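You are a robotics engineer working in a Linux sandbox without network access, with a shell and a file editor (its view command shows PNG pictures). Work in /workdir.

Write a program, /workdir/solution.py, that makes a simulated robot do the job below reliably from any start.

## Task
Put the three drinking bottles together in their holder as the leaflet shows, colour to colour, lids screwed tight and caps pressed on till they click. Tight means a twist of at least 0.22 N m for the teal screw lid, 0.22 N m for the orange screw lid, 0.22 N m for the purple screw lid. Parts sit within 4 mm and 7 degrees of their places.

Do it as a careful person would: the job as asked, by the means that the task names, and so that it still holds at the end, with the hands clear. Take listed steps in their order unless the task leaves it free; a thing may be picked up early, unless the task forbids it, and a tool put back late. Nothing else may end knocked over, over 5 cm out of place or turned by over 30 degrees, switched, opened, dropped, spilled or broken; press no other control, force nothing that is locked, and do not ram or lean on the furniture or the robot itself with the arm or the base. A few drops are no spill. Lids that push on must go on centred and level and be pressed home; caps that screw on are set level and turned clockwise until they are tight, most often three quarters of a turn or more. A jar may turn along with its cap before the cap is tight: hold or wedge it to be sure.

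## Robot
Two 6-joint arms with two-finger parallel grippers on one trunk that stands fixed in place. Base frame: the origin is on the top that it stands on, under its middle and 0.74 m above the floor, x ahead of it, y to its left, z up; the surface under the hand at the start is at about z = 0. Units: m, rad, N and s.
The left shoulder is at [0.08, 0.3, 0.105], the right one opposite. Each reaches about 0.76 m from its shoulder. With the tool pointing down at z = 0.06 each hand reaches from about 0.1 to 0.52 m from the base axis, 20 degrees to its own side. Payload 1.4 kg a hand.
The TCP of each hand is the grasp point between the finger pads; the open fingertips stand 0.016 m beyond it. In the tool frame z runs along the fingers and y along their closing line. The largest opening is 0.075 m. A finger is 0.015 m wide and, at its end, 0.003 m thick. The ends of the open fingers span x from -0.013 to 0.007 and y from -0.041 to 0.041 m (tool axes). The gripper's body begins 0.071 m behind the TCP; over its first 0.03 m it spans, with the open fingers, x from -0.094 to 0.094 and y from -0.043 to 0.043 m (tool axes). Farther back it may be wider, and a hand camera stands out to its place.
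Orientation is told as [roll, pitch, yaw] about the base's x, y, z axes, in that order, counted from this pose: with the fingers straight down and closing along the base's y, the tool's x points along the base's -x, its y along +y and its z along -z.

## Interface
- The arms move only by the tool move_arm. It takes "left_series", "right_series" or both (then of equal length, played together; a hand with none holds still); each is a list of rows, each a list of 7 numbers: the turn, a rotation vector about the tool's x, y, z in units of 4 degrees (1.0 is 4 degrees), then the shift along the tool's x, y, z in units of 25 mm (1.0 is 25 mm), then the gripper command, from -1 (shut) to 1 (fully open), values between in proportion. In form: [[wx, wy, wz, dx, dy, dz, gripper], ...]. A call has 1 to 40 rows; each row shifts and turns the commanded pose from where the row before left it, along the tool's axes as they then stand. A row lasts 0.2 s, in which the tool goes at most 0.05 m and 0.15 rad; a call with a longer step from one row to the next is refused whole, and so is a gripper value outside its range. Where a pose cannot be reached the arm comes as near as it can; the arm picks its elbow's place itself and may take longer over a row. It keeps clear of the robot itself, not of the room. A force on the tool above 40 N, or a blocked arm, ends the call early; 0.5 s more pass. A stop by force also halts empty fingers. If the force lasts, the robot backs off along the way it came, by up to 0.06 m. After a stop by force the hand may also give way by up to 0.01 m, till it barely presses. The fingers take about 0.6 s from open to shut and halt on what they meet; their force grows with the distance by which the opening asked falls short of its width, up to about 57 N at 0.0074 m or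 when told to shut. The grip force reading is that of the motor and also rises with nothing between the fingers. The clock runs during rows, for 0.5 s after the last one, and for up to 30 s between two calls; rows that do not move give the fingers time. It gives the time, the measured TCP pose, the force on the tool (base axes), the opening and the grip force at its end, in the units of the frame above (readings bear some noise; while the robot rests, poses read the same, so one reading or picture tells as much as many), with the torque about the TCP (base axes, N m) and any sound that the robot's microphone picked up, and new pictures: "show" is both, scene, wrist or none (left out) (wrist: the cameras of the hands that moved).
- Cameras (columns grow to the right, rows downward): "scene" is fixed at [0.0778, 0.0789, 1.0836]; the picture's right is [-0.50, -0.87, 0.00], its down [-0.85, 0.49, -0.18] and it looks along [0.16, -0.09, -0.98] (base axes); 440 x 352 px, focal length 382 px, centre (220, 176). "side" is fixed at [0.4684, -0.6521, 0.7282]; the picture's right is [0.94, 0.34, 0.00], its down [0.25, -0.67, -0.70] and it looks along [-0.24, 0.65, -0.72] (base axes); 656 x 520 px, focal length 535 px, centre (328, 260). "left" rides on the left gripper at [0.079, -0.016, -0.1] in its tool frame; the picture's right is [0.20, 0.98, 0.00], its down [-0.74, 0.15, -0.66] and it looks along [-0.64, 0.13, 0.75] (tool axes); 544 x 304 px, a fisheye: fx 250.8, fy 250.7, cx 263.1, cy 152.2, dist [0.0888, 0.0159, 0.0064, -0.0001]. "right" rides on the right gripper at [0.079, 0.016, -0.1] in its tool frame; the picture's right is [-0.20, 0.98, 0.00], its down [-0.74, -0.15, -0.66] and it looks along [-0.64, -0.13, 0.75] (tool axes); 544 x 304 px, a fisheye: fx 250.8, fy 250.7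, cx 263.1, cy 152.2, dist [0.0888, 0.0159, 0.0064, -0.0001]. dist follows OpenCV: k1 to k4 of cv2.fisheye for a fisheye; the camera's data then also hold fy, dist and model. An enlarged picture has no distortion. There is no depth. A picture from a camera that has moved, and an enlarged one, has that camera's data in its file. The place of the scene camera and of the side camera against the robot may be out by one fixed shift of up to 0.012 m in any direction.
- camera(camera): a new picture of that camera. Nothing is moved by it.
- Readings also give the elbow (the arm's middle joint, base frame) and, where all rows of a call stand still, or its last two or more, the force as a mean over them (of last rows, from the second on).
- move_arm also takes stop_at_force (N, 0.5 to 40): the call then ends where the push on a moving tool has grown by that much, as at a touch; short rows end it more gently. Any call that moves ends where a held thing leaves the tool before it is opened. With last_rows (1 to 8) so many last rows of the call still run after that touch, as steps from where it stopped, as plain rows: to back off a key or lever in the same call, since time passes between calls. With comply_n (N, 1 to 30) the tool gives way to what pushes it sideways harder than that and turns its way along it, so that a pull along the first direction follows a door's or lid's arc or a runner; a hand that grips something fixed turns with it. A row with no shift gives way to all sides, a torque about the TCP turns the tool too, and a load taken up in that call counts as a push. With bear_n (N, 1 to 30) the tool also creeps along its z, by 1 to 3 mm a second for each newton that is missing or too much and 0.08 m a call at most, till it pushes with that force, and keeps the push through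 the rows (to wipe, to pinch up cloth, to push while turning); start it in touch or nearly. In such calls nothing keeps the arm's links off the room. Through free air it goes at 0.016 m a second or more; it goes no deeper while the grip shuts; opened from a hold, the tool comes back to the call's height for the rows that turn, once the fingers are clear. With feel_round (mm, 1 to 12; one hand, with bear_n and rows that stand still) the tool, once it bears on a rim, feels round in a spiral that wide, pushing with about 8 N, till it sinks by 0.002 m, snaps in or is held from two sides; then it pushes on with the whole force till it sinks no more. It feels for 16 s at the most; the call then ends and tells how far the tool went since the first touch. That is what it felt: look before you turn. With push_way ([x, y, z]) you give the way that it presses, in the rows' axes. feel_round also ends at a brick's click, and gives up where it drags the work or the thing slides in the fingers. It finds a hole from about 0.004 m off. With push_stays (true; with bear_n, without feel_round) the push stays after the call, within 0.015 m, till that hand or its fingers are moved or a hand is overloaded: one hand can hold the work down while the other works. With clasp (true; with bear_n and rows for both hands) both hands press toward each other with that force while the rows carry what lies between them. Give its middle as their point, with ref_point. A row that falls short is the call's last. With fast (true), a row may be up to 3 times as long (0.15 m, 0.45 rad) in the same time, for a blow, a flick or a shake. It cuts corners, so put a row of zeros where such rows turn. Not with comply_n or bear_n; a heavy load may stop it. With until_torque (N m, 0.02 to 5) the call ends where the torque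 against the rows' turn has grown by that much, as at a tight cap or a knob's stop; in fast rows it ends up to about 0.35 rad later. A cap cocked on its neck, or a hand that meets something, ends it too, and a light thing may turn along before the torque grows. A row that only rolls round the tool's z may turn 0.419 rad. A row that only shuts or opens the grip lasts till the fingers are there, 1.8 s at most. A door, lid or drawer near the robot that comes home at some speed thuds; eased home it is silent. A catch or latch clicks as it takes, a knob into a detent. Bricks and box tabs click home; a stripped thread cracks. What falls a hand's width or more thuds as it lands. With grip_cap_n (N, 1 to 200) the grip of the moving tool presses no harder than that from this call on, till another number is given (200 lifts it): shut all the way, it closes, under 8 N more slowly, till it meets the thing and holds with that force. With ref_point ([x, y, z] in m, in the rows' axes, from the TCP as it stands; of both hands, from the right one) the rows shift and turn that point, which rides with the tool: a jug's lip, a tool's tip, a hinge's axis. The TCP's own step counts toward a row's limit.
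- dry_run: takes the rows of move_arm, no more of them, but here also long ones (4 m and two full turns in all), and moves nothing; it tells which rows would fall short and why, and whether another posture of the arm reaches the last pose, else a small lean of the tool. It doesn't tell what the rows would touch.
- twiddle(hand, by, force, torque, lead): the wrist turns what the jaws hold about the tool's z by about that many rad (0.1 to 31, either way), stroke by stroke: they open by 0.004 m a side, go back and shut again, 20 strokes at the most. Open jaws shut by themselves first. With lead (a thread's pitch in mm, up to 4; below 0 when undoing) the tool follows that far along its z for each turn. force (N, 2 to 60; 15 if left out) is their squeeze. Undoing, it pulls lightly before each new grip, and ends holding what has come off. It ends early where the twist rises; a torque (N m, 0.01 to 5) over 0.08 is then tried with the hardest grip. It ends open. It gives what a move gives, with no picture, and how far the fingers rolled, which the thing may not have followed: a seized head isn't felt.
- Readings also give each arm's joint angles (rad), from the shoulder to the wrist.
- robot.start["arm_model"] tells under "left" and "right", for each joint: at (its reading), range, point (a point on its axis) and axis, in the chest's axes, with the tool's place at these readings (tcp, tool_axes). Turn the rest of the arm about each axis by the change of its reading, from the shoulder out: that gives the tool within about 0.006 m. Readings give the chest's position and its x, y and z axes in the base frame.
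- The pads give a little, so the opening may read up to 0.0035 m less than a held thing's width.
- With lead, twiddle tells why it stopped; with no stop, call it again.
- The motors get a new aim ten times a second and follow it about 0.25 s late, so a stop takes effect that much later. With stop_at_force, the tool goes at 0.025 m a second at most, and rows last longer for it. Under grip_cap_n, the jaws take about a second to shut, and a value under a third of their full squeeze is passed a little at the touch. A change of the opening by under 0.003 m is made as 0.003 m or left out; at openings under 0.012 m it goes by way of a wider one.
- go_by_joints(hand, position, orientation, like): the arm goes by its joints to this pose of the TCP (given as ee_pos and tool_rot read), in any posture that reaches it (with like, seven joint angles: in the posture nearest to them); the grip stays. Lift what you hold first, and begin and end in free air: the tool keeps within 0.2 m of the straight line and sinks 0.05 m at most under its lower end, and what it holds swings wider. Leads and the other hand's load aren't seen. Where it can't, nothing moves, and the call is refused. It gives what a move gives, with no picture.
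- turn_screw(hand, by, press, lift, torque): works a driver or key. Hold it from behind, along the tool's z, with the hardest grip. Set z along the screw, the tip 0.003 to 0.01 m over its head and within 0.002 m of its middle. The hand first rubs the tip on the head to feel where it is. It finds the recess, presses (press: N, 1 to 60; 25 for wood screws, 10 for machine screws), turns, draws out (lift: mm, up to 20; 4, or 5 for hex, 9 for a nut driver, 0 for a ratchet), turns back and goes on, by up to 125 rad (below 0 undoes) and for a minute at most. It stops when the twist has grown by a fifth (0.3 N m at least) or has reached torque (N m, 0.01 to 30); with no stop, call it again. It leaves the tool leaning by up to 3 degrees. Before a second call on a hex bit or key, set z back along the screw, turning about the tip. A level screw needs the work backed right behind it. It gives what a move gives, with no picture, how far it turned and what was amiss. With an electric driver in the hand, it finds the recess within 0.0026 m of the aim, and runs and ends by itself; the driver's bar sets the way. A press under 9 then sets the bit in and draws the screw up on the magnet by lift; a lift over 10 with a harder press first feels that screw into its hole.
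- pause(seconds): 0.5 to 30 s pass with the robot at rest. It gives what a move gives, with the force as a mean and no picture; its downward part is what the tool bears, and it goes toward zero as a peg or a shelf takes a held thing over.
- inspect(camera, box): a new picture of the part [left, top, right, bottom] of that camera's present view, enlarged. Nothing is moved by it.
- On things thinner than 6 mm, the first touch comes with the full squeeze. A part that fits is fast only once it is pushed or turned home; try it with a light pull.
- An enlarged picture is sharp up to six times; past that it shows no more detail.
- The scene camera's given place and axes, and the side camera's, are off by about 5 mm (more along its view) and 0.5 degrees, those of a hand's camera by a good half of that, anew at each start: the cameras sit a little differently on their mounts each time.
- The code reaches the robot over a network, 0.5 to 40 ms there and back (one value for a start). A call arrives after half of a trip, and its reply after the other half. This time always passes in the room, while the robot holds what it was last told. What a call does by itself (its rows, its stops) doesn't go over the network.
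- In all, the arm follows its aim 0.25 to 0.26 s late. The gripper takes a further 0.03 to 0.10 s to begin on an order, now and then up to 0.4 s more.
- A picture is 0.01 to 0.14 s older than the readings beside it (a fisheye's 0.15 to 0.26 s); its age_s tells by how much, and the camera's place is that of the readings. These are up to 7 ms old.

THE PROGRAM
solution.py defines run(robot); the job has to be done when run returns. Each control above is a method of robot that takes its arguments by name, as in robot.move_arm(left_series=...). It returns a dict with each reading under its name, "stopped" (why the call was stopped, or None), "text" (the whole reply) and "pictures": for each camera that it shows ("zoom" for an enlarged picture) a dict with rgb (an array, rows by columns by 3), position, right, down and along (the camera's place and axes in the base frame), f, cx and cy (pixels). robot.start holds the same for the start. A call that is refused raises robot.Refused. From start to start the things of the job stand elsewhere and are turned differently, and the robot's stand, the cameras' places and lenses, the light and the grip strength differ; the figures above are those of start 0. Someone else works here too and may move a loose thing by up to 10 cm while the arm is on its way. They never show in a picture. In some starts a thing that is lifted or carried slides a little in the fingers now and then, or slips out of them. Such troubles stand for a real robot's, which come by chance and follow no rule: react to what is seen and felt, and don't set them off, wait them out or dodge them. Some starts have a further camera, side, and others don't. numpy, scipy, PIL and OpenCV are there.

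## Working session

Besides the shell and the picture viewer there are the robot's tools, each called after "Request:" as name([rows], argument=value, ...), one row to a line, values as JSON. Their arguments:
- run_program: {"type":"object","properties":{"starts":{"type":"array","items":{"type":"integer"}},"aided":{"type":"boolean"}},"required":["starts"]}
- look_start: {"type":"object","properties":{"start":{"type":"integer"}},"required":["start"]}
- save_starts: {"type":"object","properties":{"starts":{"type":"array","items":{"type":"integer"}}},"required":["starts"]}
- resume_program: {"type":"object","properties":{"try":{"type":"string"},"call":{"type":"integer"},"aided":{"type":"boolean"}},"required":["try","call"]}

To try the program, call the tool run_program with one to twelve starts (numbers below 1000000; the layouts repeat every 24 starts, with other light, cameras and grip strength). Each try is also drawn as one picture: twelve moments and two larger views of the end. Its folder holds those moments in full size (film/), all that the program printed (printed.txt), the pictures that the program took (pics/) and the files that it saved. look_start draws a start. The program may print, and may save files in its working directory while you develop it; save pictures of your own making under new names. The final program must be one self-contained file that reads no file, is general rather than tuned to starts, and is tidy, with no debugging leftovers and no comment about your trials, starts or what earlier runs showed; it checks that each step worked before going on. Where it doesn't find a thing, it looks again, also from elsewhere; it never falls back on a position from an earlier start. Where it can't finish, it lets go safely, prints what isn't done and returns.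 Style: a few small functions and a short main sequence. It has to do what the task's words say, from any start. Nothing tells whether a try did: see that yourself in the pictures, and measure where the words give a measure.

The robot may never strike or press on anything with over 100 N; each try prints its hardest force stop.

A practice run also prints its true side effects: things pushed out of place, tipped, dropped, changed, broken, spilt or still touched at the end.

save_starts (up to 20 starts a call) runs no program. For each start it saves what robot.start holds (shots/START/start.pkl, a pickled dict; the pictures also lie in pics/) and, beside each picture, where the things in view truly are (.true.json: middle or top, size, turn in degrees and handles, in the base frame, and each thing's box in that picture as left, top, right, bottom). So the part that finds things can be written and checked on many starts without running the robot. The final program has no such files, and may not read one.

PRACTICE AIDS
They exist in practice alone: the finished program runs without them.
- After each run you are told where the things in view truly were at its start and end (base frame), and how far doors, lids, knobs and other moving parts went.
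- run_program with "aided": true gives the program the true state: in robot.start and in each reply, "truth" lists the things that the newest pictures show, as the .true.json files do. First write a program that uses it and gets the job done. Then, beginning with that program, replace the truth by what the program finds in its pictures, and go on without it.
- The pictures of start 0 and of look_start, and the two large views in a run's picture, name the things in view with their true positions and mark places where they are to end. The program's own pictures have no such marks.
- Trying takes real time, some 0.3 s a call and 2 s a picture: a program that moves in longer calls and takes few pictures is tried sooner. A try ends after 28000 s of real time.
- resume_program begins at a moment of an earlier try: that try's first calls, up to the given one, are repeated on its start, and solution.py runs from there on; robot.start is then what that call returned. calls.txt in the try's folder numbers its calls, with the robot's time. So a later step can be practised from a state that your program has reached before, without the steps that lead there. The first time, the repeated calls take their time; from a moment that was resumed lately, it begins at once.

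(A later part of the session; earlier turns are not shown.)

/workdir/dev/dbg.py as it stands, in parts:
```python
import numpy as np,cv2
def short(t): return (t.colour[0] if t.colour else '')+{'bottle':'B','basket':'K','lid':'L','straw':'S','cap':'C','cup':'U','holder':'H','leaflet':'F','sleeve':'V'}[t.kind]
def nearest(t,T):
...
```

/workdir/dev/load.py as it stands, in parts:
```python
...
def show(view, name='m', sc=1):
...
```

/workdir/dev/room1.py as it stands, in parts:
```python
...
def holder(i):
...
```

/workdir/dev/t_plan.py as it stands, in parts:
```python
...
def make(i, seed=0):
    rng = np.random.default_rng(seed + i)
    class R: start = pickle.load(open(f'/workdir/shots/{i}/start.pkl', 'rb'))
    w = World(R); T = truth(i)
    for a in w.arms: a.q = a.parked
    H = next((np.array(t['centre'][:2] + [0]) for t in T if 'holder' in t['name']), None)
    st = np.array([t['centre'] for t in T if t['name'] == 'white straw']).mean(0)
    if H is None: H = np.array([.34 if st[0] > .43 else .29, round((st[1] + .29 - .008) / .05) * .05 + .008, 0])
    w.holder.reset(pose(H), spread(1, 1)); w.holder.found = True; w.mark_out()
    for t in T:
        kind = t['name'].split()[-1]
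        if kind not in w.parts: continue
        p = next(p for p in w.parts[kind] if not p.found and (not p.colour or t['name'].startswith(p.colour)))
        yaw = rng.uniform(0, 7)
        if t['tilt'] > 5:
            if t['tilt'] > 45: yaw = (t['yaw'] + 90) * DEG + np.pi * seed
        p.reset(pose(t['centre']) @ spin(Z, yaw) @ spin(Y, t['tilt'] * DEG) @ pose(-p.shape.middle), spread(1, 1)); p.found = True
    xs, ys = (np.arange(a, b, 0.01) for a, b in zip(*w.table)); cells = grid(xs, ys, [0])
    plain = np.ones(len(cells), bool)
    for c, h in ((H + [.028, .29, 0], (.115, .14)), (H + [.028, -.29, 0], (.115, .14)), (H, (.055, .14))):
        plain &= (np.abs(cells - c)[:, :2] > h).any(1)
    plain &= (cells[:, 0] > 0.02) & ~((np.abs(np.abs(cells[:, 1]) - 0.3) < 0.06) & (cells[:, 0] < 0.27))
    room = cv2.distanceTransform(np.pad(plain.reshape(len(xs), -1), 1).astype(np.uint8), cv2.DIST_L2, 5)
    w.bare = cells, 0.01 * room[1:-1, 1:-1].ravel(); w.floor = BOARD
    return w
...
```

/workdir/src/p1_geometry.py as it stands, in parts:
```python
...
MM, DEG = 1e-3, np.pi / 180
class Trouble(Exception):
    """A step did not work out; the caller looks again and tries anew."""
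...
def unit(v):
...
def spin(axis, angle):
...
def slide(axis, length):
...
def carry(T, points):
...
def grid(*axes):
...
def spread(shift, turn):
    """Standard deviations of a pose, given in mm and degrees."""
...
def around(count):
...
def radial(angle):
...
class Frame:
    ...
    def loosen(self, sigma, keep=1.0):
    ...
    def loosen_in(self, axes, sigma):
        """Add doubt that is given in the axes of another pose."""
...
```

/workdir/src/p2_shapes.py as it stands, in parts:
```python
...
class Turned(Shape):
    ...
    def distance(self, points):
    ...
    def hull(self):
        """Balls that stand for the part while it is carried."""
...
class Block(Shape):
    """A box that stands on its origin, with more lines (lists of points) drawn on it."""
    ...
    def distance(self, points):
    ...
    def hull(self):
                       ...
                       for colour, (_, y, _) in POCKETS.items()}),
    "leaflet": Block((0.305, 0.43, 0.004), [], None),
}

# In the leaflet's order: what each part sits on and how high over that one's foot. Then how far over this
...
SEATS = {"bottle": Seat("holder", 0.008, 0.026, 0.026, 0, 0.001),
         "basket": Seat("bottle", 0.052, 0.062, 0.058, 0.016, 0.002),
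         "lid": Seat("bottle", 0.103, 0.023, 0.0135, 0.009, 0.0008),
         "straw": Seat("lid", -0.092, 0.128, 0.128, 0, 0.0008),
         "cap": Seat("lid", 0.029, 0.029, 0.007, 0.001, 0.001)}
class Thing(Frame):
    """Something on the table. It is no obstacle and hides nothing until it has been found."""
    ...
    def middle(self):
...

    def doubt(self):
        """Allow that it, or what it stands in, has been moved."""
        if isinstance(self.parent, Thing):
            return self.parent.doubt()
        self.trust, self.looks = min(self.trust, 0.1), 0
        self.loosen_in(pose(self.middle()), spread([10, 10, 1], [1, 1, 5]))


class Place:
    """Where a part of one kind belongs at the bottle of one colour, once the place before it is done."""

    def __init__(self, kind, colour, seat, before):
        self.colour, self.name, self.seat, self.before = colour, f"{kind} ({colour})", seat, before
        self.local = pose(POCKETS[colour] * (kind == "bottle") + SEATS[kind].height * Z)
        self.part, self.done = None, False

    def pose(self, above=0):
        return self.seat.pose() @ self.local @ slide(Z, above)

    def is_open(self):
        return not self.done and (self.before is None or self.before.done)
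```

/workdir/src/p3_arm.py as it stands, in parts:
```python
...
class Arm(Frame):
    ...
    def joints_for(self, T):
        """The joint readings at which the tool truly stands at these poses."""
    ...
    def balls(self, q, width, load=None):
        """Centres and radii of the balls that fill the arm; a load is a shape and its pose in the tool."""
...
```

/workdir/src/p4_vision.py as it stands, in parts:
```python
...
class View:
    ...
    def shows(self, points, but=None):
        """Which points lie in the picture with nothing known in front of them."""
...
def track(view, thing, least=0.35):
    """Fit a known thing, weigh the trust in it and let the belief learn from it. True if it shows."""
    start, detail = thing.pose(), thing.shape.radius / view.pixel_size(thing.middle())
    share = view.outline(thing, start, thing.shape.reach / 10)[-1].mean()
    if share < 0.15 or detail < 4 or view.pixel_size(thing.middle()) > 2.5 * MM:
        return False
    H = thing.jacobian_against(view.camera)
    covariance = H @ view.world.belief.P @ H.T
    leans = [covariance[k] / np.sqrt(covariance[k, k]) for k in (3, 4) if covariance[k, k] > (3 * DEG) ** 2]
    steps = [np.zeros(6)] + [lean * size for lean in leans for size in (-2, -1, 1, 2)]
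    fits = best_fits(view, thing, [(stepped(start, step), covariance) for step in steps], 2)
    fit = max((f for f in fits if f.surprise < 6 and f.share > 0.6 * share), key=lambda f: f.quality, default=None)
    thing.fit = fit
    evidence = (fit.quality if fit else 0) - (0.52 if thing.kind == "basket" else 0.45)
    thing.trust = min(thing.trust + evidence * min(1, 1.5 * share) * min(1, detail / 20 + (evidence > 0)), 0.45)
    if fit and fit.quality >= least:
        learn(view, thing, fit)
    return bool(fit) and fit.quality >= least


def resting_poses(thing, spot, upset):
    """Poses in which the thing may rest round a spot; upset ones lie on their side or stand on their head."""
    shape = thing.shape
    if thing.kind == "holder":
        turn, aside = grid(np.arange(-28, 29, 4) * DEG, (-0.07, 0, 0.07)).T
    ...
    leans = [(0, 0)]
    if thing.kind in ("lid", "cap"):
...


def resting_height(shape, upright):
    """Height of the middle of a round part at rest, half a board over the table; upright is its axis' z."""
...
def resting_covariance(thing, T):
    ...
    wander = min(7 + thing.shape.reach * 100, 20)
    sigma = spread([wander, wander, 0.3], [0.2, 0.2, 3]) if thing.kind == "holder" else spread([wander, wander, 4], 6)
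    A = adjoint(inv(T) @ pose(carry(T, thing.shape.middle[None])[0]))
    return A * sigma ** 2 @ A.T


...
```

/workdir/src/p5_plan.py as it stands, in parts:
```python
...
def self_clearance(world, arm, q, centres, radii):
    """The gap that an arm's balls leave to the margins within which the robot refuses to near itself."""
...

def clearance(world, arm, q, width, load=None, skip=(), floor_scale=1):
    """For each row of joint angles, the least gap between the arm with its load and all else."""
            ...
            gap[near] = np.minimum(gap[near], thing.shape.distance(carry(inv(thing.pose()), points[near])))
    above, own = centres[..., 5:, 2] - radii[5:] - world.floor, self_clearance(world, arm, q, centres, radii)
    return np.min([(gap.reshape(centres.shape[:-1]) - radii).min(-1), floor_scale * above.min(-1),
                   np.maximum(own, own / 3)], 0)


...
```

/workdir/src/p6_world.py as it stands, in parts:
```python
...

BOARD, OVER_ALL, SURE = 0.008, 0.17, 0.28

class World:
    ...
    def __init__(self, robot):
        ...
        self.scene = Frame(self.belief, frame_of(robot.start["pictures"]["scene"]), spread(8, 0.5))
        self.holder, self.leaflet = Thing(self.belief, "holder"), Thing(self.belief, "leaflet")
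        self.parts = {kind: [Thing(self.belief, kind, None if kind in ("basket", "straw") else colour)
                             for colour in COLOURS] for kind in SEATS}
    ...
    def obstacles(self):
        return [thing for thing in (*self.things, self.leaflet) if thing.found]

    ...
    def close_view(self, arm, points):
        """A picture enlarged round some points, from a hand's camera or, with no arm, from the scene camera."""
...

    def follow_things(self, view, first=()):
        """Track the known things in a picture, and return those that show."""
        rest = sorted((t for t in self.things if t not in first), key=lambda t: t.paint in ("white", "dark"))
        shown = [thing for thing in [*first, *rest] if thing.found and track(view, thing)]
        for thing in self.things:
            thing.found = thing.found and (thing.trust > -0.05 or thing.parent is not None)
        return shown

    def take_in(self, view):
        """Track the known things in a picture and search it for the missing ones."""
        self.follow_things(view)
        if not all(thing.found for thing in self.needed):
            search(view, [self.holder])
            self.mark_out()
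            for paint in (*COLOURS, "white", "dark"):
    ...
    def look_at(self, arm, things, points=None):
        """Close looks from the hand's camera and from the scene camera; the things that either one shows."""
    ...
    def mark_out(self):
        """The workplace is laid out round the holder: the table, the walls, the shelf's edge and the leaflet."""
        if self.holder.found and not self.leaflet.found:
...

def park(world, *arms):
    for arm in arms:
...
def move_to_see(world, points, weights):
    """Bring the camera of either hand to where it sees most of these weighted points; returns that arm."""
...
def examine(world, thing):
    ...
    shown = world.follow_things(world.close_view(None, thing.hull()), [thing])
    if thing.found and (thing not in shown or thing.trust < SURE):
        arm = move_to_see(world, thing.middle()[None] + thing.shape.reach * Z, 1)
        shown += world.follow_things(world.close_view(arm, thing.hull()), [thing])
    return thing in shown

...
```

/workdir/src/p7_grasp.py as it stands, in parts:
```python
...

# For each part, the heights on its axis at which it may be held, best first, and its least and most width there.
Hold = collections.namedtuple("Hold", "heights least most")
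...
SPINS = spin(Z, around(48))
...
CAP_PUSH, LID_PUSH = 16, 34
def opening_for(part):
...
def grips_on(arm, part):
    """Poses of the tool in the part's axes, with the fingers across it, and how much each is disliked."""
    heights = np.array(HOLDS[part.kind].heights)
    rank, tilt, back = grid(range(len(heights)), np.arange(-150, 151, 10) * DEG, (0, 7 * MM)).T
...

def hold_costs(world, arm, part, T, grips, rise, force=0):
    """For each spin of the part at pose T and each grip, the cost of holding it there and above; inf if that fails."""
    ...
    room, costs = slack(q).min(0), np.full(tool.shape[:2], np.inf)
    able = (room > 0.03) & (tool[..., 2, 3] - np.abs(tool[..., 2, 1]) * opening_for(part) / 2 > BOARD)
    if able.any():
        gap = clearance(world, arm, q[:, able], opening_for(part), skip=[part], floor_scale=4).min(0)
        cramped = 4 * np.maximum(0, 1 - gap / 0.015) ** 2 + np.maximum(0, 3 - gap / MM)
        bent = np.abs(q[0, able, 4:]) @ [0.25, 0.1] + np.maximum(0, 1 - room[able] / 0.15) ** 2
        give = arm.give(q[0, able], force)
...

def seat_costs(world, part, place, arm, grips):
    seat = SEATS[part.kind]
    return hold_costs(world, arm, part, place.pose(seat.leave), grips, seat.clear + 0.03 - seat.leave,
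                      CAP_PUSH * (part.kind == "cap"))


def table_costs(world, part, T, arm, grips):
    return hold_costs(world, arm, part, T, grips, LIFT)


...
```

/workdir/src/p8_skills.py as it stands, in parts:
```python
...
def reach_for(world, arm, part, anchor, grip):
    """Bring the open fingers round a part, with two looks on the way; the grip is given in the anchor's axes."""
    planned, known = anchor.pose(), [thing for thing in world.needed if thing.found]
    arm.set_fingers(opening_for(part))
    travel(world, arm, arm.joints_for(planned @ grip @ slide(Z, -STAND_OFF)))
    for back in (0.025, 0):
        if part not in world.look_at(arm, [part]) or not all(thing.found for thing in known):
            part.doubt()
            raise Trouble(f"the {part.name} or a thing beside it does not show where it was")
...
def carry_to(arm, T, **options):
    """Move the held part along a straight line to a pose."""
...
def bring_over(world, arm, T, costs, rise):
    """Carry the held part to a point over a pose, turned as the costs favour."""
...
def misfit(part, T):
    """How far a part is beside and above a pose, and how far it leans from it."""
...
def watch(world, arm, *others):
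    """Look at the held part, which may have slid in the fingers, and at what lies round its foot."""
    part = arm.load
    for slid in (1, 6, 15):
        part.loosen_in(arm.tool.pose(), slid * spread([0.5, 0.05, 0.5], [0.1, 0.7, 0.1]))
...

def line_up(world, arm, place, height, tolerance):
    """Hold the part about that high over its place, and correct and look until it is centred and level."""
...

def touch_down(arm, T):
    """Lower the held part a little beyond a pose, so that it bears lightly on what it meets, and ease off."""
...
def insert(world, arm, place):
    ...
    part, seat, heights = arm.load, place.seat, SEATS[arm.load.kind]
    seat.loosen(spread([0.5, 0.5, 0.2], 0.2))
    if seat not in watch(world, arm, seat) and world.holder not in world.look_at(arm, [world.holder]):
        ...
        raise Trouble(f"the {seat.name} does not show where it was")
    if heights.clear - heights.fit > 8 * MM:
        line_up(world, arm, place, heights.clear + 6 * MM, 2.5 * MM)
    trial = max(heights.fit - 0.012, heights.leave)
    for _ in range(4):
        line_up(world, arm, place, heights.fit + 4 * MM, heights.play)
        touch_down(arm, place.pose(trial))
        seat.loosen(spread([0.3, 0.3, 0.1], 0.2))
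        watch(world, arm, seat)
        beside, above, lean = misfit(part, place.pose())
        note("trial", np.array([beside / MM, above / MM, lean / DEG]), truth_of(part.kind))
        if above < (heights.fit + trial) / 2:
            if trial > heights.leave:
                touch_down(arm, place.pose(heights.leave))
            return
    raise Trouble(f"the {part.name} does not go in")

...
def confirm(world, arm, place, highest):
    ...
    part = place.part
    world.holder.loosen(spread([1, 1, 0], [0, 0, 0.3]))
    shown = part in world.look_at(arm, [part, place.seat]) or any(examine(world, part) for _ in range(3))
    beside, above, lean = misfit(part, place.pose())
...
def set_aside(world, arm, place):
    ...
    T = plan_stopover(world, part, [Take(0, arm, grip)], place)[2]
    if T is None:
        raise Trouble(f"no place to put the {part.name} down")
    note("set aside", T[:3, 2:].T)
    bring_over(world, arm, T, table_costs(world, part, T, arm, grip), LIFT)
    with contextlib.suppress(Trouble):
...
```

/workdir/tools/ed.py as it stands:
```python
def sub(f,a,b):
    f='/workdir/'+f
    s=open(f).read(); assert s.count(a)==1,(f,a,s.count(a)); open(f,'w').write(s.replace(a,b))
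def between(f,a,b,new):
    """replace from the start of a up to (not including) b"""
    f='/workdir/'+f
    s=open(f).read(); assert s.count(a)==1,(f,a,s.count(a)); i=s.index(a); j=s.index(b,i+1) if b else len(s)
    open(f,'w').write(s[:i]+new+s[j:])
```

```bash
cd /workdir && PYTHONPATH=tools python - <<'E'
from ed import *
# --- things: jolts
between('src/p2_shapes.py','    def doubt(self):','class Place','''    def jolt(self, size):
        """Allow that it has slid in the fingers, or that it or what it sits in has been nudged."""
        if isinstance(self.parent, Thing):
            self.parent.jolt(size)
            self.loosen(size * spread(0.1, 0.1))
        elif self.parent:
            self.loosen_in(self.parent.pose(), size * spread([1, 0.1, 1], [0.2, 1.4, 0.2]))
        else:
            lean = 0.5 * (self.kind != "holder")
            self.loosen_in(pose(self.middle()), size * spread([1, 1, lean / 2], [lean, lean, 0.5]))

    def doubt(self):
        """Allow that it, or what it sits in, has been moved."""
        if isinstance(self.parent, Thing):
            return self.parent.doubt()
        self.trust, self.looks = min(self.trust, 0.1), 0
        self.jolt(8)


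''')
sub('src/p2_shapes.py','''    "leaflet": Block((0.305, 0.43, 0.004), [], None),
''','''    "leaflet": Block((0.305, 0.43, 0.004), [], None),
    "next workplace": Block((0.5, 0.3, 0.5), [], None),
''')
# --- vision
sub('src/p4_vision.py','    if share < 0.15 or detail','    if share < (0.07 if thing.kind == "holder" else 0.15) or detail')
sub('src/p4_vision.py','''def resting_poses(thing, spot, upset):''','''def regain(view, thing):
    """Track a thing even if it has been nudged or has slid in the fingers. True if it shows."""
    belief, trust = view.world.belief, thing.trust
    before = belief.P.copy()
    for size, least in ((0, 0.35), (3, 0.52), (7, 0.56)):
        thing.trust = trust
        thing.jolt(size)
        if track(view, thing, least):
            return True
    belief.P = before
    return False


def resting_poses(thing, spot, upset):''')
sub('src/p4_vision.py','''    sigma = spread([wander, wander, 0.3], [0.2, 0.2, 3]) if thing.kind == "holder" else spread([wander, wander, 4], 6)
''','''    lean = 1.5 if thing.shape.middle[2] > 0.02 and T[2, 2] > 0.9 else 6
    sigma = spread([wander, wander, 0.3], [0.2, 0.2, 3]) if thing.kind == "holder" else spread([wander, wander, 4], lean)
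''')
# --- world
sub('src/p6_world.py','''        self.holder, self.leaflet = Thing(self.belief, "holder"), Thing(self.belief, "leaflet")
''','''        self.holder, self.fixtures = Thing(self.belief, "holder"), []
''')
sub('src/p6_world.py','return [thing for thing in (*self.things, self.leaflet) if thing.found]','return [thing for thing in self.things if thing.found] + self.fixtures')
between('src/p6_world.py','    def follow_things','        if not all(thing.found','''    def follow_things(self, view, first=()):
        """Track the known things in a picture, and return those that show."""
        rest = sorted((t for t in self.things if t not in first), key=lambda t: t.paint in ("white", "dark"))
        return [t for t in [*first, *rest] if t.found and (regain if t in first else track)(view, t)]

    def drop_doubtful(self):
        for thing in self.things:
            thing.found = thing.found and (thing.trust > LOST or thing.parent is not None)

    def take_in(self, view):
        """Track the known things in a picture and search it for the missing ones."""
        self.follow_things(view)
        self.drop_doubtful()
''')
sub('src/p6_world.py','BOARD, OVER_ALL, SURE = 0.008, 0.17, 0.28','BOARD, OVER_ALL = 0.008, 0.17\nSURE, LOST = 0.28, -0.05')
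between('src/p6_world.py','        """The workplace is laid out','def park','''        """The workplace is laid out round the holder: the table, the walls, the shelf's edge and the fixtures."""
        if self.holder.found and not self.fixtures:
            x, y, _ = self.holder.middle()
            self.table = np.array([[-0.04, y - 0.57], [x + 0.38, y + 0.6]])
            self.walls, self.shelf = np.array([x + 0.39, y + 0.6]), np.array([x + 0.155, 0, 0.81])
            for kind, T in (("leaflet", pose([x + 0.284, y, 0.126]) @ spin(Y, -59.6 * DEG)),
                            ("next workplace", pose([x + 0.17, y - 0.77, 0]))):
                self.fixtures.append(Thing(self.belief, kind))
                self.fixtures[-1].local = T


''')
sub('src/p6_world.py','''    if thing.found and (thing not in shown or thing.trust < SURE):
        arm = move_to_see(world, thing.middle()[None] + thing.shape.reach * Z, 1)
        shown += world.follow_things(world.close_view(arm, thing.hull()), [thing])
''','''    if thing not in shown or thing.trust < SURE:
        arm = move_to_see(world, thing.middle()[None] + thing.shape.reach * Z, 1)
        shown += world.follow_things(world.close_view(arm, thing.hull()), [thing])
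    world.drop_doubtful()
''')
sub('src/p6_world.py','''    world.holder.loosen(spread([1, 1, 0], [0, 0, 0.3]))
    world.floor, view''','''    for thing in world.things:
        if not thing.parent:
            thing.jolt(1)
    world.floor, view''')
# --- planning
sub('src/p5_plan.py','def clearance(world, arm, q, width, load=None, skip=(), floor_scale=1):','def clearance(world, arm, q, width, load=None, skip=(), floor=None):')
sub('src/p5_plan.py','''    above, own = centres[..., 5:, 2] - radii[5:] - world.floor, self_clearance(world, arm, q, centres, radii)
    return np.min([(gap.reshape(centres.shape[:-1]) - radii).min(-1), floor_scale * above.min(-1),
                   np.maximum(own, own / 3)], 0)''','''    lowest, own = (centres[..., 5:, 2] - radii[5:]).min(-1), self_clearance(world, arm, q, centres, radii)
    above = lowest - world.floor if floor is None else 4 * (lowest - floor)
    return np.min([(gap.reshape(centres.shape[:-1]) - radii).min(-1), above, np.maximum(own, own / 3)], 0)''')
between('src/p7_grasp.py','# For each part, the heights','SPINS =','''# For each part: the heights on its axis at which it may be held, best first; how far short of the axis
# the TCP may stay; and its least and most width there.
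Hold = collections.namedtuple("Hold", "heights short least most")
HOLDS = {"bottle": Hold((0.078, 0.06, 0.04, 0.018, 0.107), (0, 0.007), 0.047, 0.058),
         "basket": Hold((0.069, 0.04), (0, 0.007), 0.0406, 0.0476),
         "lid": Hold((0.021, 0.028, 0.012), (0, 0.007), 0.057, 0.057),
         "straw": Hold((0.145, 0.137), (0, 0.007, 0.0115), 0.014, 0.014),
         "cap": Hold((0.023, 0.029, 0.013), (0, 0.007), 0.039, 0.039)}
''')
between('src/p7_grasp.py','''    heights = np.array(HOLDS''','def hold_costs','''    hold = HOLDS[part.kind]
    rank, tilt, short = grid(range(len(hold.heights)), np.arange(-180, 180, 10) * DEG, hold.short).T
    grips = slide(Z, np.take(hold.heights, rank.astype(int))) @ spin(Y, np.pi - tilt) @ slide(Z, -short)
    hand = arm.links[-1][1]
    free = (part.shape.distance(carry(grips, hand[:, :3])) - hand[:, 3]).min(1) > 8 * MM
    return grips[free], (((tilt - 30 * DEG) / (60 * DEG)) ** 2 / 2 + 0.3 * rank ** 1.5 + 90 * short)[free]


''')
sub('src/p7_grasp.py','''    able = (room > 0.03) & (tool[..., 2, 3] - np.abs(tool[..., 2, 1]) * opening_for(part) / 2 > BOARD)
    if able.any():
        gap = clearance(world, arm, q[:, able], opening_for(part), skip=[part], floor_scale=4).min(0)
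''','''    floor = np.clip(T[2, 3] + T[2, :3] @ part.shape.middle - resting_height(part.shape, T[2, 2]) + BOARD / 2, 0, BOARD)
    tips = tool[..., 2, 3] + 0.016 * tool[..., 2, 2] - np.abs(tool[..., 2, 1]) * opening_for(part) / 2
    able = (room > 0.03) & (tips > floor) & (tool[..., 2, 2] < 0.2)
    if able.any():
        gap = clearance(world, arm, q[:, able], opening_for(part), skip=[part], floor=floor).min(0)
''')
sub('src/p7_grasp.py','''        cramped = 4 * np.maximum(0, 1 - gap / 0.015) ** 2 + np.maximum(0, 3 - gap / MM)
''','''        cramped = 4 * np.maximum(0, 1 - gap / 0.015) ** 2 + np.maximum(0, 3 - gap / MM) + (tips[able] < BOARD + 3 * MM)
''')
between('src/p7_grasp.py','def seat_costs','def table_costs','''def seat_costs(world, part, place, arm, grips):
    """The same at a part's place, where the hand's camera has to see its foot."""
    seat, foot = SEATS[part.kind], inv(grips @ arm.mount)[:, :3, 3]
    in_view = np.abs(np.arctan2(foot[:, 1], foot[:, 2])) < 0.55 + part.shape.radius / norm(foot, axis=1)
    return np.where(in_view, 0, np.inf) + hold_costs(world, arm, part, place.pose(seat.leave), grips,
                                                     seat.clear + 0.03 - seat.leave, CAP_PUSH * (part.kind == "cap"))


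''')
# --- skills
sub('src/p8_skills.py','''    planned, known = anchor.pose(), [thing for thing in world.needed if thing.found]
''','''    planned = anchor.pose()
''')
sub('src/p8_skills.py','''        if part not in world.look_at(arm, [part]) or not all(thing.found for thing in known):
''','''        shown = part in world.look_at(arm, [part])
        if not shown or any(t.found and t.trust < LOST and not t.parent for t in world.needed):
''')
between('src/p8_skills.py','    for slid in (1, 6, 15):','def line_up','''    part.jolt(0.5)
    shown = world.look_at(arm, [part, *others], part.pose()[:3, 3] + 0.04 * grid(*[(-1, 1)] * 3))
    if part not in shown:
        part.jolt(10)
        shown = world.look_at(arm, [part, *others])
    if part not in shown:
        raise Trouble(f"the {part.name} does not show in the fingers")
    return shown


''')
sub('src/p8_skills.py','''def touch_down(arm, T):''','''def ease_in(arm, place, height):
    """Lower the held part to a height over its place in small steps, each of which centres it anew."""
    for _ in range(7):
        above = misfit(arm.load, place.pose())[1]
        if above > height + MM:
            carry_to(arm, place.pose(max(above - 3 * MM, height - MM)))


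def touch_down(arm, T):''')
sub('src/p8_skills.py','''    trial = max(heights.fit - 0.012, heights.leave)
''','''    trial = max(heights.fit - 0.01, heights.leave + MM * (part.kind == "cap"))
''')
sub('src/p8_skills.py','''        touch_down(arm, place.pose(trial))
''','''        ease_in(arm, place, trial)
''')
sub('src/p8_skills.py','''        if above < (heights.fit + trial) / 2:
            if trial > heights.leave:
                touch_down(arm, place.pose(heights.leave))
            return
''','''        if above < (heights.fit + trial) / 2:
            return touch_down(arm, place.pose(heights.leave))
''')
sub('src/p8_skills.py','''    world.holder.loosen(spread([1, 1, 0], [0, 0, 0.3]))
    shown''','''    world.holder.jolt(1)
    shown''')
sub('src/p8_skills.py','''    if T is None:
        raise Trouble(f"no place to put the {part.name} down")
''','''    if T is None:
        part.mishaps += 1
        raise Trouble(f"no place to put the {part.name} down")
''')
sub('dev/t_plan.py',"w.mark_out()","w.mark_out()")
E
grep -n "leaflet" src/*.py dev/t_plan.py dev/dbg.py | cut -c1-120; sed -i "s/'sleeve':'V'/'sleeve':'V','next workplace':'N'/" dev/dbg.py
export OMP_NUM_THREADS=1 OPENBLAS_NUM_THREADS=1; cd dev; (timeout 560 python t_plan.py 15 0 1 2 4 7  > /tmp/a.txt 2>&1 & timeout 560 python t_plan.py 19 10 16 21 13 >/tmp/b.txt 2>&1; wait); cat /tmp/a.txt /tmp/b.txt
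```

```text
src/p2_shapes.py:139:    "leaflet": Block((0.305, 0.43, 0.004), [], None),
src/p2_shapes.py:143:# In the leaflet's order: what each part sits on and how high over that one's foot. Then how far ov
src/p6_world.py:94:            for kind, T in (("leaflet", pose([x + 0.284, y, 0.126]) @ spin(Y, -59.6 * DEG)),
src/p9_main.py:60:    """Do the next thing for one step of the leaflet: fasten a part that is in place, or bring the nex
src/p9_main.py:98:    """Go through the leaflet's steps; a second round takes up what could not be done at first."""
dev/dbg.py:2:def short(t): return (t.colour[0] if t.colour else '')+{'bottle':'B','basket':'K','lid':'L','straw':'S','ca
15 H[ 0.34 -0.09] oBl0.0 tBl0.0 pBl0.1 Kr0.2 Kl0.2 (Kl via [0.2  0.14] z0 3.2) Kl1.0 tLr0.1[r12] oLr0.2[r17] pLr0.1[r16] Sr3.7 Sr3.9 Sr4.4 oCr0.7 pCr0.8 (tCr via [0.17 0.19] z1 0.9) tCr0.6 50s
0 H[0.34 0.01] tBl0.0 pBr1.2 oBl4.5 Kl0.1 Kr0.1 Kl0.3 oLr0.2[l12] pLr0.3[r16] tLr0.1[l17] Sr5.1 Sr4.0 Sr12.7 oCr0.9 tCr1.2 pCr2.5 44s
1 H[0.34 0.16] pBl0.0 oBl0.0 (tBl via [0.15 0.21] z0 6.7) tBl1.0 Kl0.1 Kr0.1 Kl0.4 tLl0.1[l17] pLr0.1[l16] oLl0.4[l17] Sl3.6 (Sr via [ 0.13 -0.21] z0 12.1) Sl8.7 (Sr via [ 0.13 -0.21] z0 12.1) Sl8.8 oCl0.6 pCl0.6 tCl0.9 79s
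2 H[0.34 0.06] tBl0.0 pBl0.0 oBl4.3 Kr0.1 Kl0.1 Kl0.2 pLr0.2[r15] tLr0.2[l16] (oLr via [ 0.17 -0.15] z1 0.4) oLl0.3[l16] Sr3.9 Sr4.3 (Sl via [0.12 0.54] z0 12.3) Sl8.8 oCl0.6 pCr0.6 tCl0.8 54s
4 H[0.34 0.11] pBl0.0 oBl0.0 (tBl via [ 0.13 -0.03] z0 7.0) tBr4.9 Kl0.3 Kl0.4 Kl10.6 oLr0.2[l17] tLr0.2[l16] pLr1.7[l12] Sr3.8 Sl5.3 Sr11.3 pCl0.6 tCl0.8 oCl0.8 58s
7 H[0.29 0.21] pBl0.0 tBl0.0 oBl2.9 Kl0.1 Kl0.1 Kl6.0 pLr0.1[l16] oLr0.7[l16] (tLr via [0.15 0.08] z1 0.3) tLl0.3[l15] Sl3.7 Sl4.0 **straw no straw is to be seen and reached pCl0.5 oCl0.5 tCl0.7 61s
19 H[0.29 0.11] oBl0.0 tBl0.0 (pBl via [0.1 0.1] z0 2.8) pBr0.7 Kl0.2 Kl0.6 Kl1.5 pLl0.2[l17] oLr0.2[l16] tLl0.5[l16] Sl3.6 Sr4.5 (Sl via [0.47 0.28] z0 12.8) Sl9.3 tCl0.5 pCl0.6 oCr11.1 53s
10 H[0.34 0.16] pBl0.0 oBl1.1 tBl3.8 Kl0.1 Kl0.2 Kl0.2 tLl0.2[l17] pLl0.1[l16] oLl0.2[l17] Sl3.7 (Sr via [ 0.07 -0.18] z0 12.2) Sl8.8 (Sr via [ 0.07 -0.18] z0 12.2) Sl8.9 oCl0.6 pCl0.6 tCl0.9 73s
16 H[0.34 0.21] tBl0.0 oBl0.1 (pBl via [0.23 0.2 ] z0 3.0) pBl0.7 Kl0.2 Kl0.4 (Kl via [ 0.16 -0.16] z0 3.1) Kr0.9 pLr0.1[l16] oLr0.2[l16] tLl0.3[l16] Sl3.7 Sl4.2 (Sl via [0.19 0.54] z0 12.3) Sl8.9 tCl0.5 pCl0.6 oCl0.9 52s
21 H[ 0.34 -0.09] tBl0.0 pBl0.0 oBl2.2 Kr0.1 Kl0.1 Kr0.3 tLr0.2[r12] pLr0.3[r16] oLr0.1[r17] Sr3.9 Sr3.9 Sr4.4 pCr0.5 tCr0.7 oCr0.7 35s
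13 H[0.34 0.11] tBl0.0 oBl0.0 (pBl via [0.12 0.12] z0 5.0) pBl2.6 Kr0.1 Kl0.3 Kr0.3 oLr0.2[l17] pLl0.2[l12] tLr0.2[l16] Sr4.4 (Sr via [ 0.21 -0.18] z0 12.0) Sl8.7 Sr11.0 tCl0.5 pCl0.6 oCl0.9 112s
```

```bash
cd /workdir && grep -E "^\[(72[6-9]|7[34][0-9]|75[0-3])\]" runs/023_start5/notes.txt | grep -E "plan|see|line|trial" | cut -c1-130; grep "plan straw" runs/023_start*/notes.txt | cut -c1-130; python tools/mont.py view/m.png 4 0.55 $(ls runs/023_start5/ov/07{3[6-9],4,5[0-1]}*.jpg | head -8)
```

```text
[726]   see scene H:78 tB:61 oB:70 pB:47 tL:70 oL:46 pL:69 S:73 S:73 S:65 tC:78 oC:80 pC:80 U:62
[726] plan straw 0.883994471538582 right [ 0.9827  0.0644 -0.1736  0.      0.      0.145 ] [ 0.0195 -0.0181  0.9996  0.4623 -0.281
[729]   see hand S:78
[730]   see scene S:72 S:67 S:52
[732]   see hand S:78
[733]   see scene S:73 S:68 S:55
[738]   see hand pL:none S:67
[739]   see scene H:73 pB:59 oL:51 pL:75 S:82
[741]   see hand pL:none S:67
[742]   see scene H:73 pB:59 oL!:20 pL:73 S:83
[742] line up [  0.9063 133.342    0.4679]
[746]   see hand pL:none S:68
[747]   see scene H:72 pB:59 oL!:20 pL:72 S:84
[747] line up [  0.5062 135.3543   0.1309]
[750]   see hand pL:none S:69
[751]   see scene H:72 pB:59 oL!:28 pL:69 S:81
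[751] trial [  0.4134 109.1093   0.316 ] [('white straw', [0.46, -0.205, 0.083], -88.0, 0), ('white straw', [0.35, -0.077, 0.203],
runs/023_start0/notes.txt:[649] plan straw 0.8781527095306895 right [ 0.9659  0.1921 -0.1736  0.      0.      0.145 ] [ 0.0236  0.
runs/023_start0/notes.txt:[689] plan straw 0.7861490285276628 left [ 0.5556 -0.8315  0.      0.      0.      0.145 ] [ 0.0267 -0.0
runs/023_start10/notes.txt:[785] plan straw 0.7574459879435007 right [0.8315 0.5556 0.     0.     0.     0.145 ] [ 0.0112  0.0041 
runs/023_start10/notes.txt:[831] plan straw 0.891483767213991 right [ 0.9659  0.1921 -0.1736  0.      0.      0.145 ] [ 0.0152 -0.
runs/023_start10/notes.txt:[870] plan straw 0.9043681403817672 right [0.8315 0.5556 0.     0.     0.     0.145 ] [ 0.0138 -0.0077 
runs/023_start5/notes.txt:[726] plan straw 0.883994471538582 right [ 0.9827  0.0644 -0.1736  0.      0.      0.145 ] [ 0.0195 -0.0
runs/023_start5/notes.txt:[768] plan straw 0.8979118655438287 right [ 0.9659  0.1921 -0.1736  0.      0.      0.145 ] [ 0.0194 -0.
runs/023_start5/notes.txt:[813] plan straw 0.9145781961682421 right [ 0.9659 -0.1921 -0.1736  0.      0.      0.145 ] [ 0.0127 -0.
```

View /workdir/view/m.png

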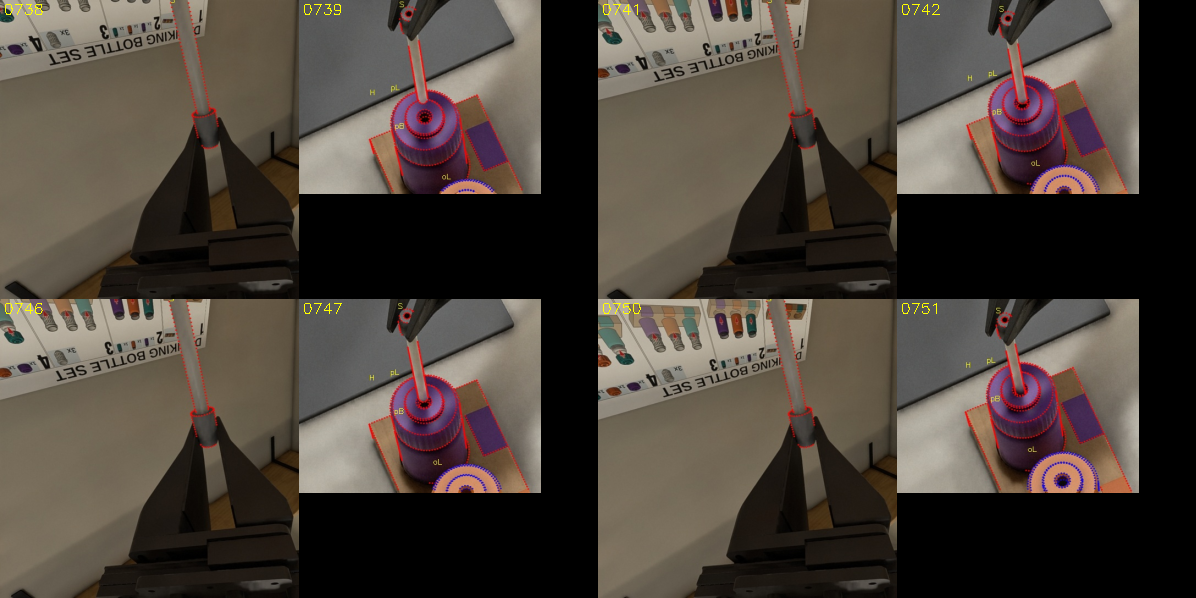

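```bash
cd /workdir && PYTHONPATH=tools python - <<'E'
from ed import *
between('src/p7_grasp.py','def seat_costs','def table_costs','''def seat_costs(world, part, place, arm, grips):
    """The same at a part's place, where the hand's camera or else the scene camera should see it go in."""
    seat, foot, eye = SEATS[part.kind], inv(grips @ arm.mount)[:, :3, 3], world.scene.pose()[:3, 3]
    costs = hold_costs(world, arm, part, place.pose(seat.leave), grips, seat.clear + 0.03 - seat.leave,
                       CAP_PUSH * (part.kind == "cap"))
    blind = np.abs(np.arctan2(foot[:, 1], foot[:, 2])) > 0.55 + part.shape.radius / norm(foot, axis=1)
    blind = blind & np.isfinite(costs)
    if blind.any():
        centres, radii = arm.balls(arm.joints_for(((place.pose(seat.fit) @ SPINS)[:, None] @ grips)[blind]), 0.02)
        rays = unit(carry(place.pose(seat.fit), 0.02 * radial(around(8))) - eye)
        beside = norm(centres - eye, axis=-1, keepdims=True) ** 2 - ((centres - eye) @ rays.T) ** 2
        costs[blind] += 3 * (beside < (radii[:, None] + 5 * MM) ** 2).any(1).mean(1)
    return costs


''')
between('src/p8_skills.py','    seat.loosen(spread([0.5, 0.5, 0.2], 0.2))','    if heights.clear -','''    seat.jolt(0.5)
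    seat.trust = SURE
    if seat not in watch(world, arm, seat) and seat.trust < SURE / 2:
        seat.doubt()
        raise Trouble(f"the {seat.name} does not show where it was")
''')
sub('src/p8_skills.py','''        seat.loosen(spread([0.3, 0.3, 0.1], 0.2))
''','''        seat.jolt(0.5)
''')
sub('src/p9_main.py','''    part.mishaps += 1
    bring_over(world, arm, place.pose(), costs, seat.clear + 0.03)
''','''    costs += min(part.mishaps, 3) * world.random.random(costs.shape)
    part.mishaps += 1
    bring_over(world, arm, place.pose(), costs, seat.clear + 0.03)
''')
E
export OMP_NUM_THREADS=1 OPENBLAS_NUM_THREADS=1; cd dev; (timeout 560 python t_plan.py 15 0 1 7  > /tmp/a.txt 2>&1 & timeout 560 python t_plan.py 19 10 21 >/tmp/b.txt 2>&1; wait); cat /tmp/a.txt /tmp/b.txt
```

```text
15 H[ 0.34 -0.09] oBl0.0 tBl0.0 pBl0.1 Kr0.2 Kl0.2 (Kl via [0.2  0.14] z0 3.2) Kl1.0 tLr0.1[r12] oLr0.2[r17] pLr0.1[r16] Sl1.0 Sr2.2 Sr2.2 oCr0.7 pCr0.8 (tCr via [0.17 0.19] z1 0.9) tCr0.6 45s
0 H[0.34 0.01] tBl0.0 pBr1.2 oBl4.5 Kl0.1 Kr0.1 Kl0.3 oLr0.2[l12] pLr0.3[r16] tLr0.1[l17] Sr0.9 Sr1.4 Sr1.6 oCr0.9 tCr1.2 pCr2.5 37s
1 H[0.34 0.16] pBl0.0 oBl0.0 (tBl via [0.15 0.21] z0 6.7) tBl1.0 Kl0.1 Kr0.1 Kl0.4 tLl0.1[l17] pLr0.1[l16] oLl0.4[l17] Sr1.0 Sl1.5 Sl1.7 oCl0.6 pCl0.6 tCl0.9 44s
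7 H[0.29 0.21] pBl0.0 tBl0.0 oBl2.9 Kl0.1 Kl0.1 Kl6.0 pLr0.1[l16] oLr0.7[l16] (tLr via [0.15 0.08] z1 0.3) tLl0.3[l15] Sr0.9 Sr1.5 Sr2.8 pCl0.5 oCl0.5 tCl0.7 47s
19 H[0.29 0.11] oBl0.0 tBl0.0 (pBl via [0.1 0.1] z0 2.8) pBr0.7 Kl0.2 Kl0.6 Kl1.5 pLl0.2[l17] oLr0.2[l16] tLl0.5[l16] Sr0.9 Sr0.9 Sr1.3 tCl0.5 pCl0.6 oCr11.1 44s
10 H[0.34 0.16] pBl0.0 oBl1.1 tBl3.8 Kl0.1 Kl0.2 Kl0.2 tLl0.2[l17] pLl0.1[l16] oLl0.2[l17] Sr0.7 Sr1.3 Sr1.6 oCl0.6 pCl0.6 tCl0.9 39s
21 H[ 0.34 -0.09] tBl0.0 pBl0.0 oBl2.2 Kr0.1 Kl0.1 Kr0.3 tLr0.2[r12] pLr0.3[r16] oLr0.1[r17] Sr0.9 Sr0.9 Sr0.9 pCr0.5 tCr0.7 oCr0.7 31s
```

```bash
cd /workdir && ls && wc -l src/* && cat tools/build.sh && cat dev/full.py && cat dev/harness.py
```

```text
__pycache__
dev
pics
runs
shots
solution.py
src
start0
tools
view
  170 src/p1_geometry.py
  202 src/p2_shapes.py
  212 src/p3_arm.py
  360 src/p4_vision.py
   66 src/p5_plan.py
  173 src/p6_world.py
  138 src/p7_grasp.py
  257 src/p8_skills.py
  107 src/p9_main.py
 1685 total
#!/bin/bash
cd /workdir; cat src/p[1-9]*.py dev/harness.py "$@" > solution.py; python -m py_compile solution.py
def run(robot):
    robot = start_dev(robot)
    try:
        world = World(robot)
        unfold(world)
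        assemble(world)
    finally:
        end_dev()


# ---- development harness
import sys, pickle, io, time, os
sys.path[:0] = ['/workdir/dev', '/workdir/tools']
from base import Rec
from dbg import short, overlay
np.set_printoptions(precision=4, suppress=True, linewidth=200)
LOG = open('notes.txt', 'a')
ROBOT = None
def note(*a):
    if a[0] == 'TROUBLE':
        ROBOT.troubles = getattr(ROBOT, 'troubles', 0) + 1 if 'troubles' in ROBOT.__dict__ else 1
        if ROBOT.troubles > MAX_TROUBLES: print(*a, file=LOG, flush=True); raise SystemError('too many troubles')
    print(f'[{len(ROBOT.log) - 1 + ROBOT.base}]', *a, file=LOG, flush=True)
class _P(pickle.Pickler):
    def persistent_id(s, o):
        if o is ROBOT: return ('robot', 0)
        if isinstance(o, type) and globals().get(o.__name__) is o and o.__module__ == __name__: return ('cls', o.__name__)
        if isinstance(o, Shape): return ('shape', [k for k, v in SHAPES.items() if v is o][0])
        if isinstance(o, Fit): return ('none', 0)
class _U(pickle.Unpickler):
    def persistent_load(s, p): return {'robot': lambda: ROBOT, 'cls': lambda: globals()[p[1]], 'shape': lambda: SHAPES[p[1]], 'none': lambda: None}[p[0]]()
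def checkpoint(world, tag, *extra):
    n = len(ROBOT.log) - 1 + ROBOT.base
    _P(open(f'ck_{tag}.pkl', 'wb')).dump((n, ROBOT.start, world, extra)); note('checkpoint', tag)
def restore(path):
    n, start, world, extra = _U(open(path, 'rb')).load(); ROBOT.base = n; ROBOT.start = start
    for a in world.arms: a.aim = getattr(a, 'aim', a.reading)
    return (world, *extra)
_follow_things = World.follow_things
os.makedirs('ov', exist_ok=True)
def _ft(self, view, first=()):
    for t in self.things: t.fit = None
    r = _follow_things(self, view, first)
    cam = 'scene' if view.camera is self.scene else 'hand'
    note('  see', cam, ' '.join(f"{short(t)}{'' if t in r else '!'}:{t.fit.quality * 100:.0f}" if t.fit else f'{short(t)}:none' for t in self.things if t.fit or t in first))
    cv2.imwrite(f'ov/{len(ROBOT.log) - 1 + ROBOT.base:04d}.jpg', overlay(view, 1))
    return r
World.follow_things = _ft
_take_in = World.take_in
def _ti(self, view):
    before = {t for t in self.things if t.found}
    _take_in(self, view)
    after = {t for t in self.things if t.found}
    if before != after:
        note('  found', *[f'{short(t)}{t.middle().round(3)}z{t.pose()[2, 2]:.2f}' for t in after - before], 'lost', *map(short, before - after), 'missing', *[short(t) for t in self.needed if not t.found])
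        cv2.imwrite(f'ov/{len(ROBOT.log) - 1 + ROBOT.base:04d}.jpg', overlay(view, 1))
World.take_in = _ti
_follow = Arm.follow
def _fo(self, path, rest=1, **o):
    r = _follow(self, path, rest, **o)
    if len(path) or r or 'sound' in self.reply['text']:
        path = path if len(path) else [self.q]
        e = step_between(self.frames(path[-1])[-1], self.reading); R = self.reading[:3, :3]
        note('  move', self.name, len(path), 'err', (R @ e[:3] / MM).round(1), (R @ e[3:] / DEG).round(1), 'F', self.reply[self.name + '_wrist_force'], 'T', self.reply[self.name + '_torque'], 'w', self.width, 'push' if o.get('push') is not None else '', [l[:110] for l in self.reply['text'].split('\n') if not l.startswith(('clock', 'left', 'right', 'chest', 'stops so'))] or '')
    return r
Arm.follow = _fo
def start_dev(robot):
    global ROBOT
    ROBOT = Rec(robot); ROBOT.base = 0
    return ROBOT
def end_dev():
    slim = [(n, k, {a: b for a, b in r.items() if a != 'pictures'} if i and not KEEP else r, dt) for i, (n, k, r, dt) in enumerate(ROBOT.log)]
    pickle.dump(slim, open('log.pkl', 'wb'))
KEEP = False
MAX_TROUBLES = 6

def truth_of(*names):
    for n, k, r, _ in ROBOT.log[::-1]:
        if 'truth' in r and r.get('pictures'):
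            return [(t['name'], t['centre'], t['yaw'], t['tilt']) for t in r['truth'] if any(x in t['name'] for x in names)]
```

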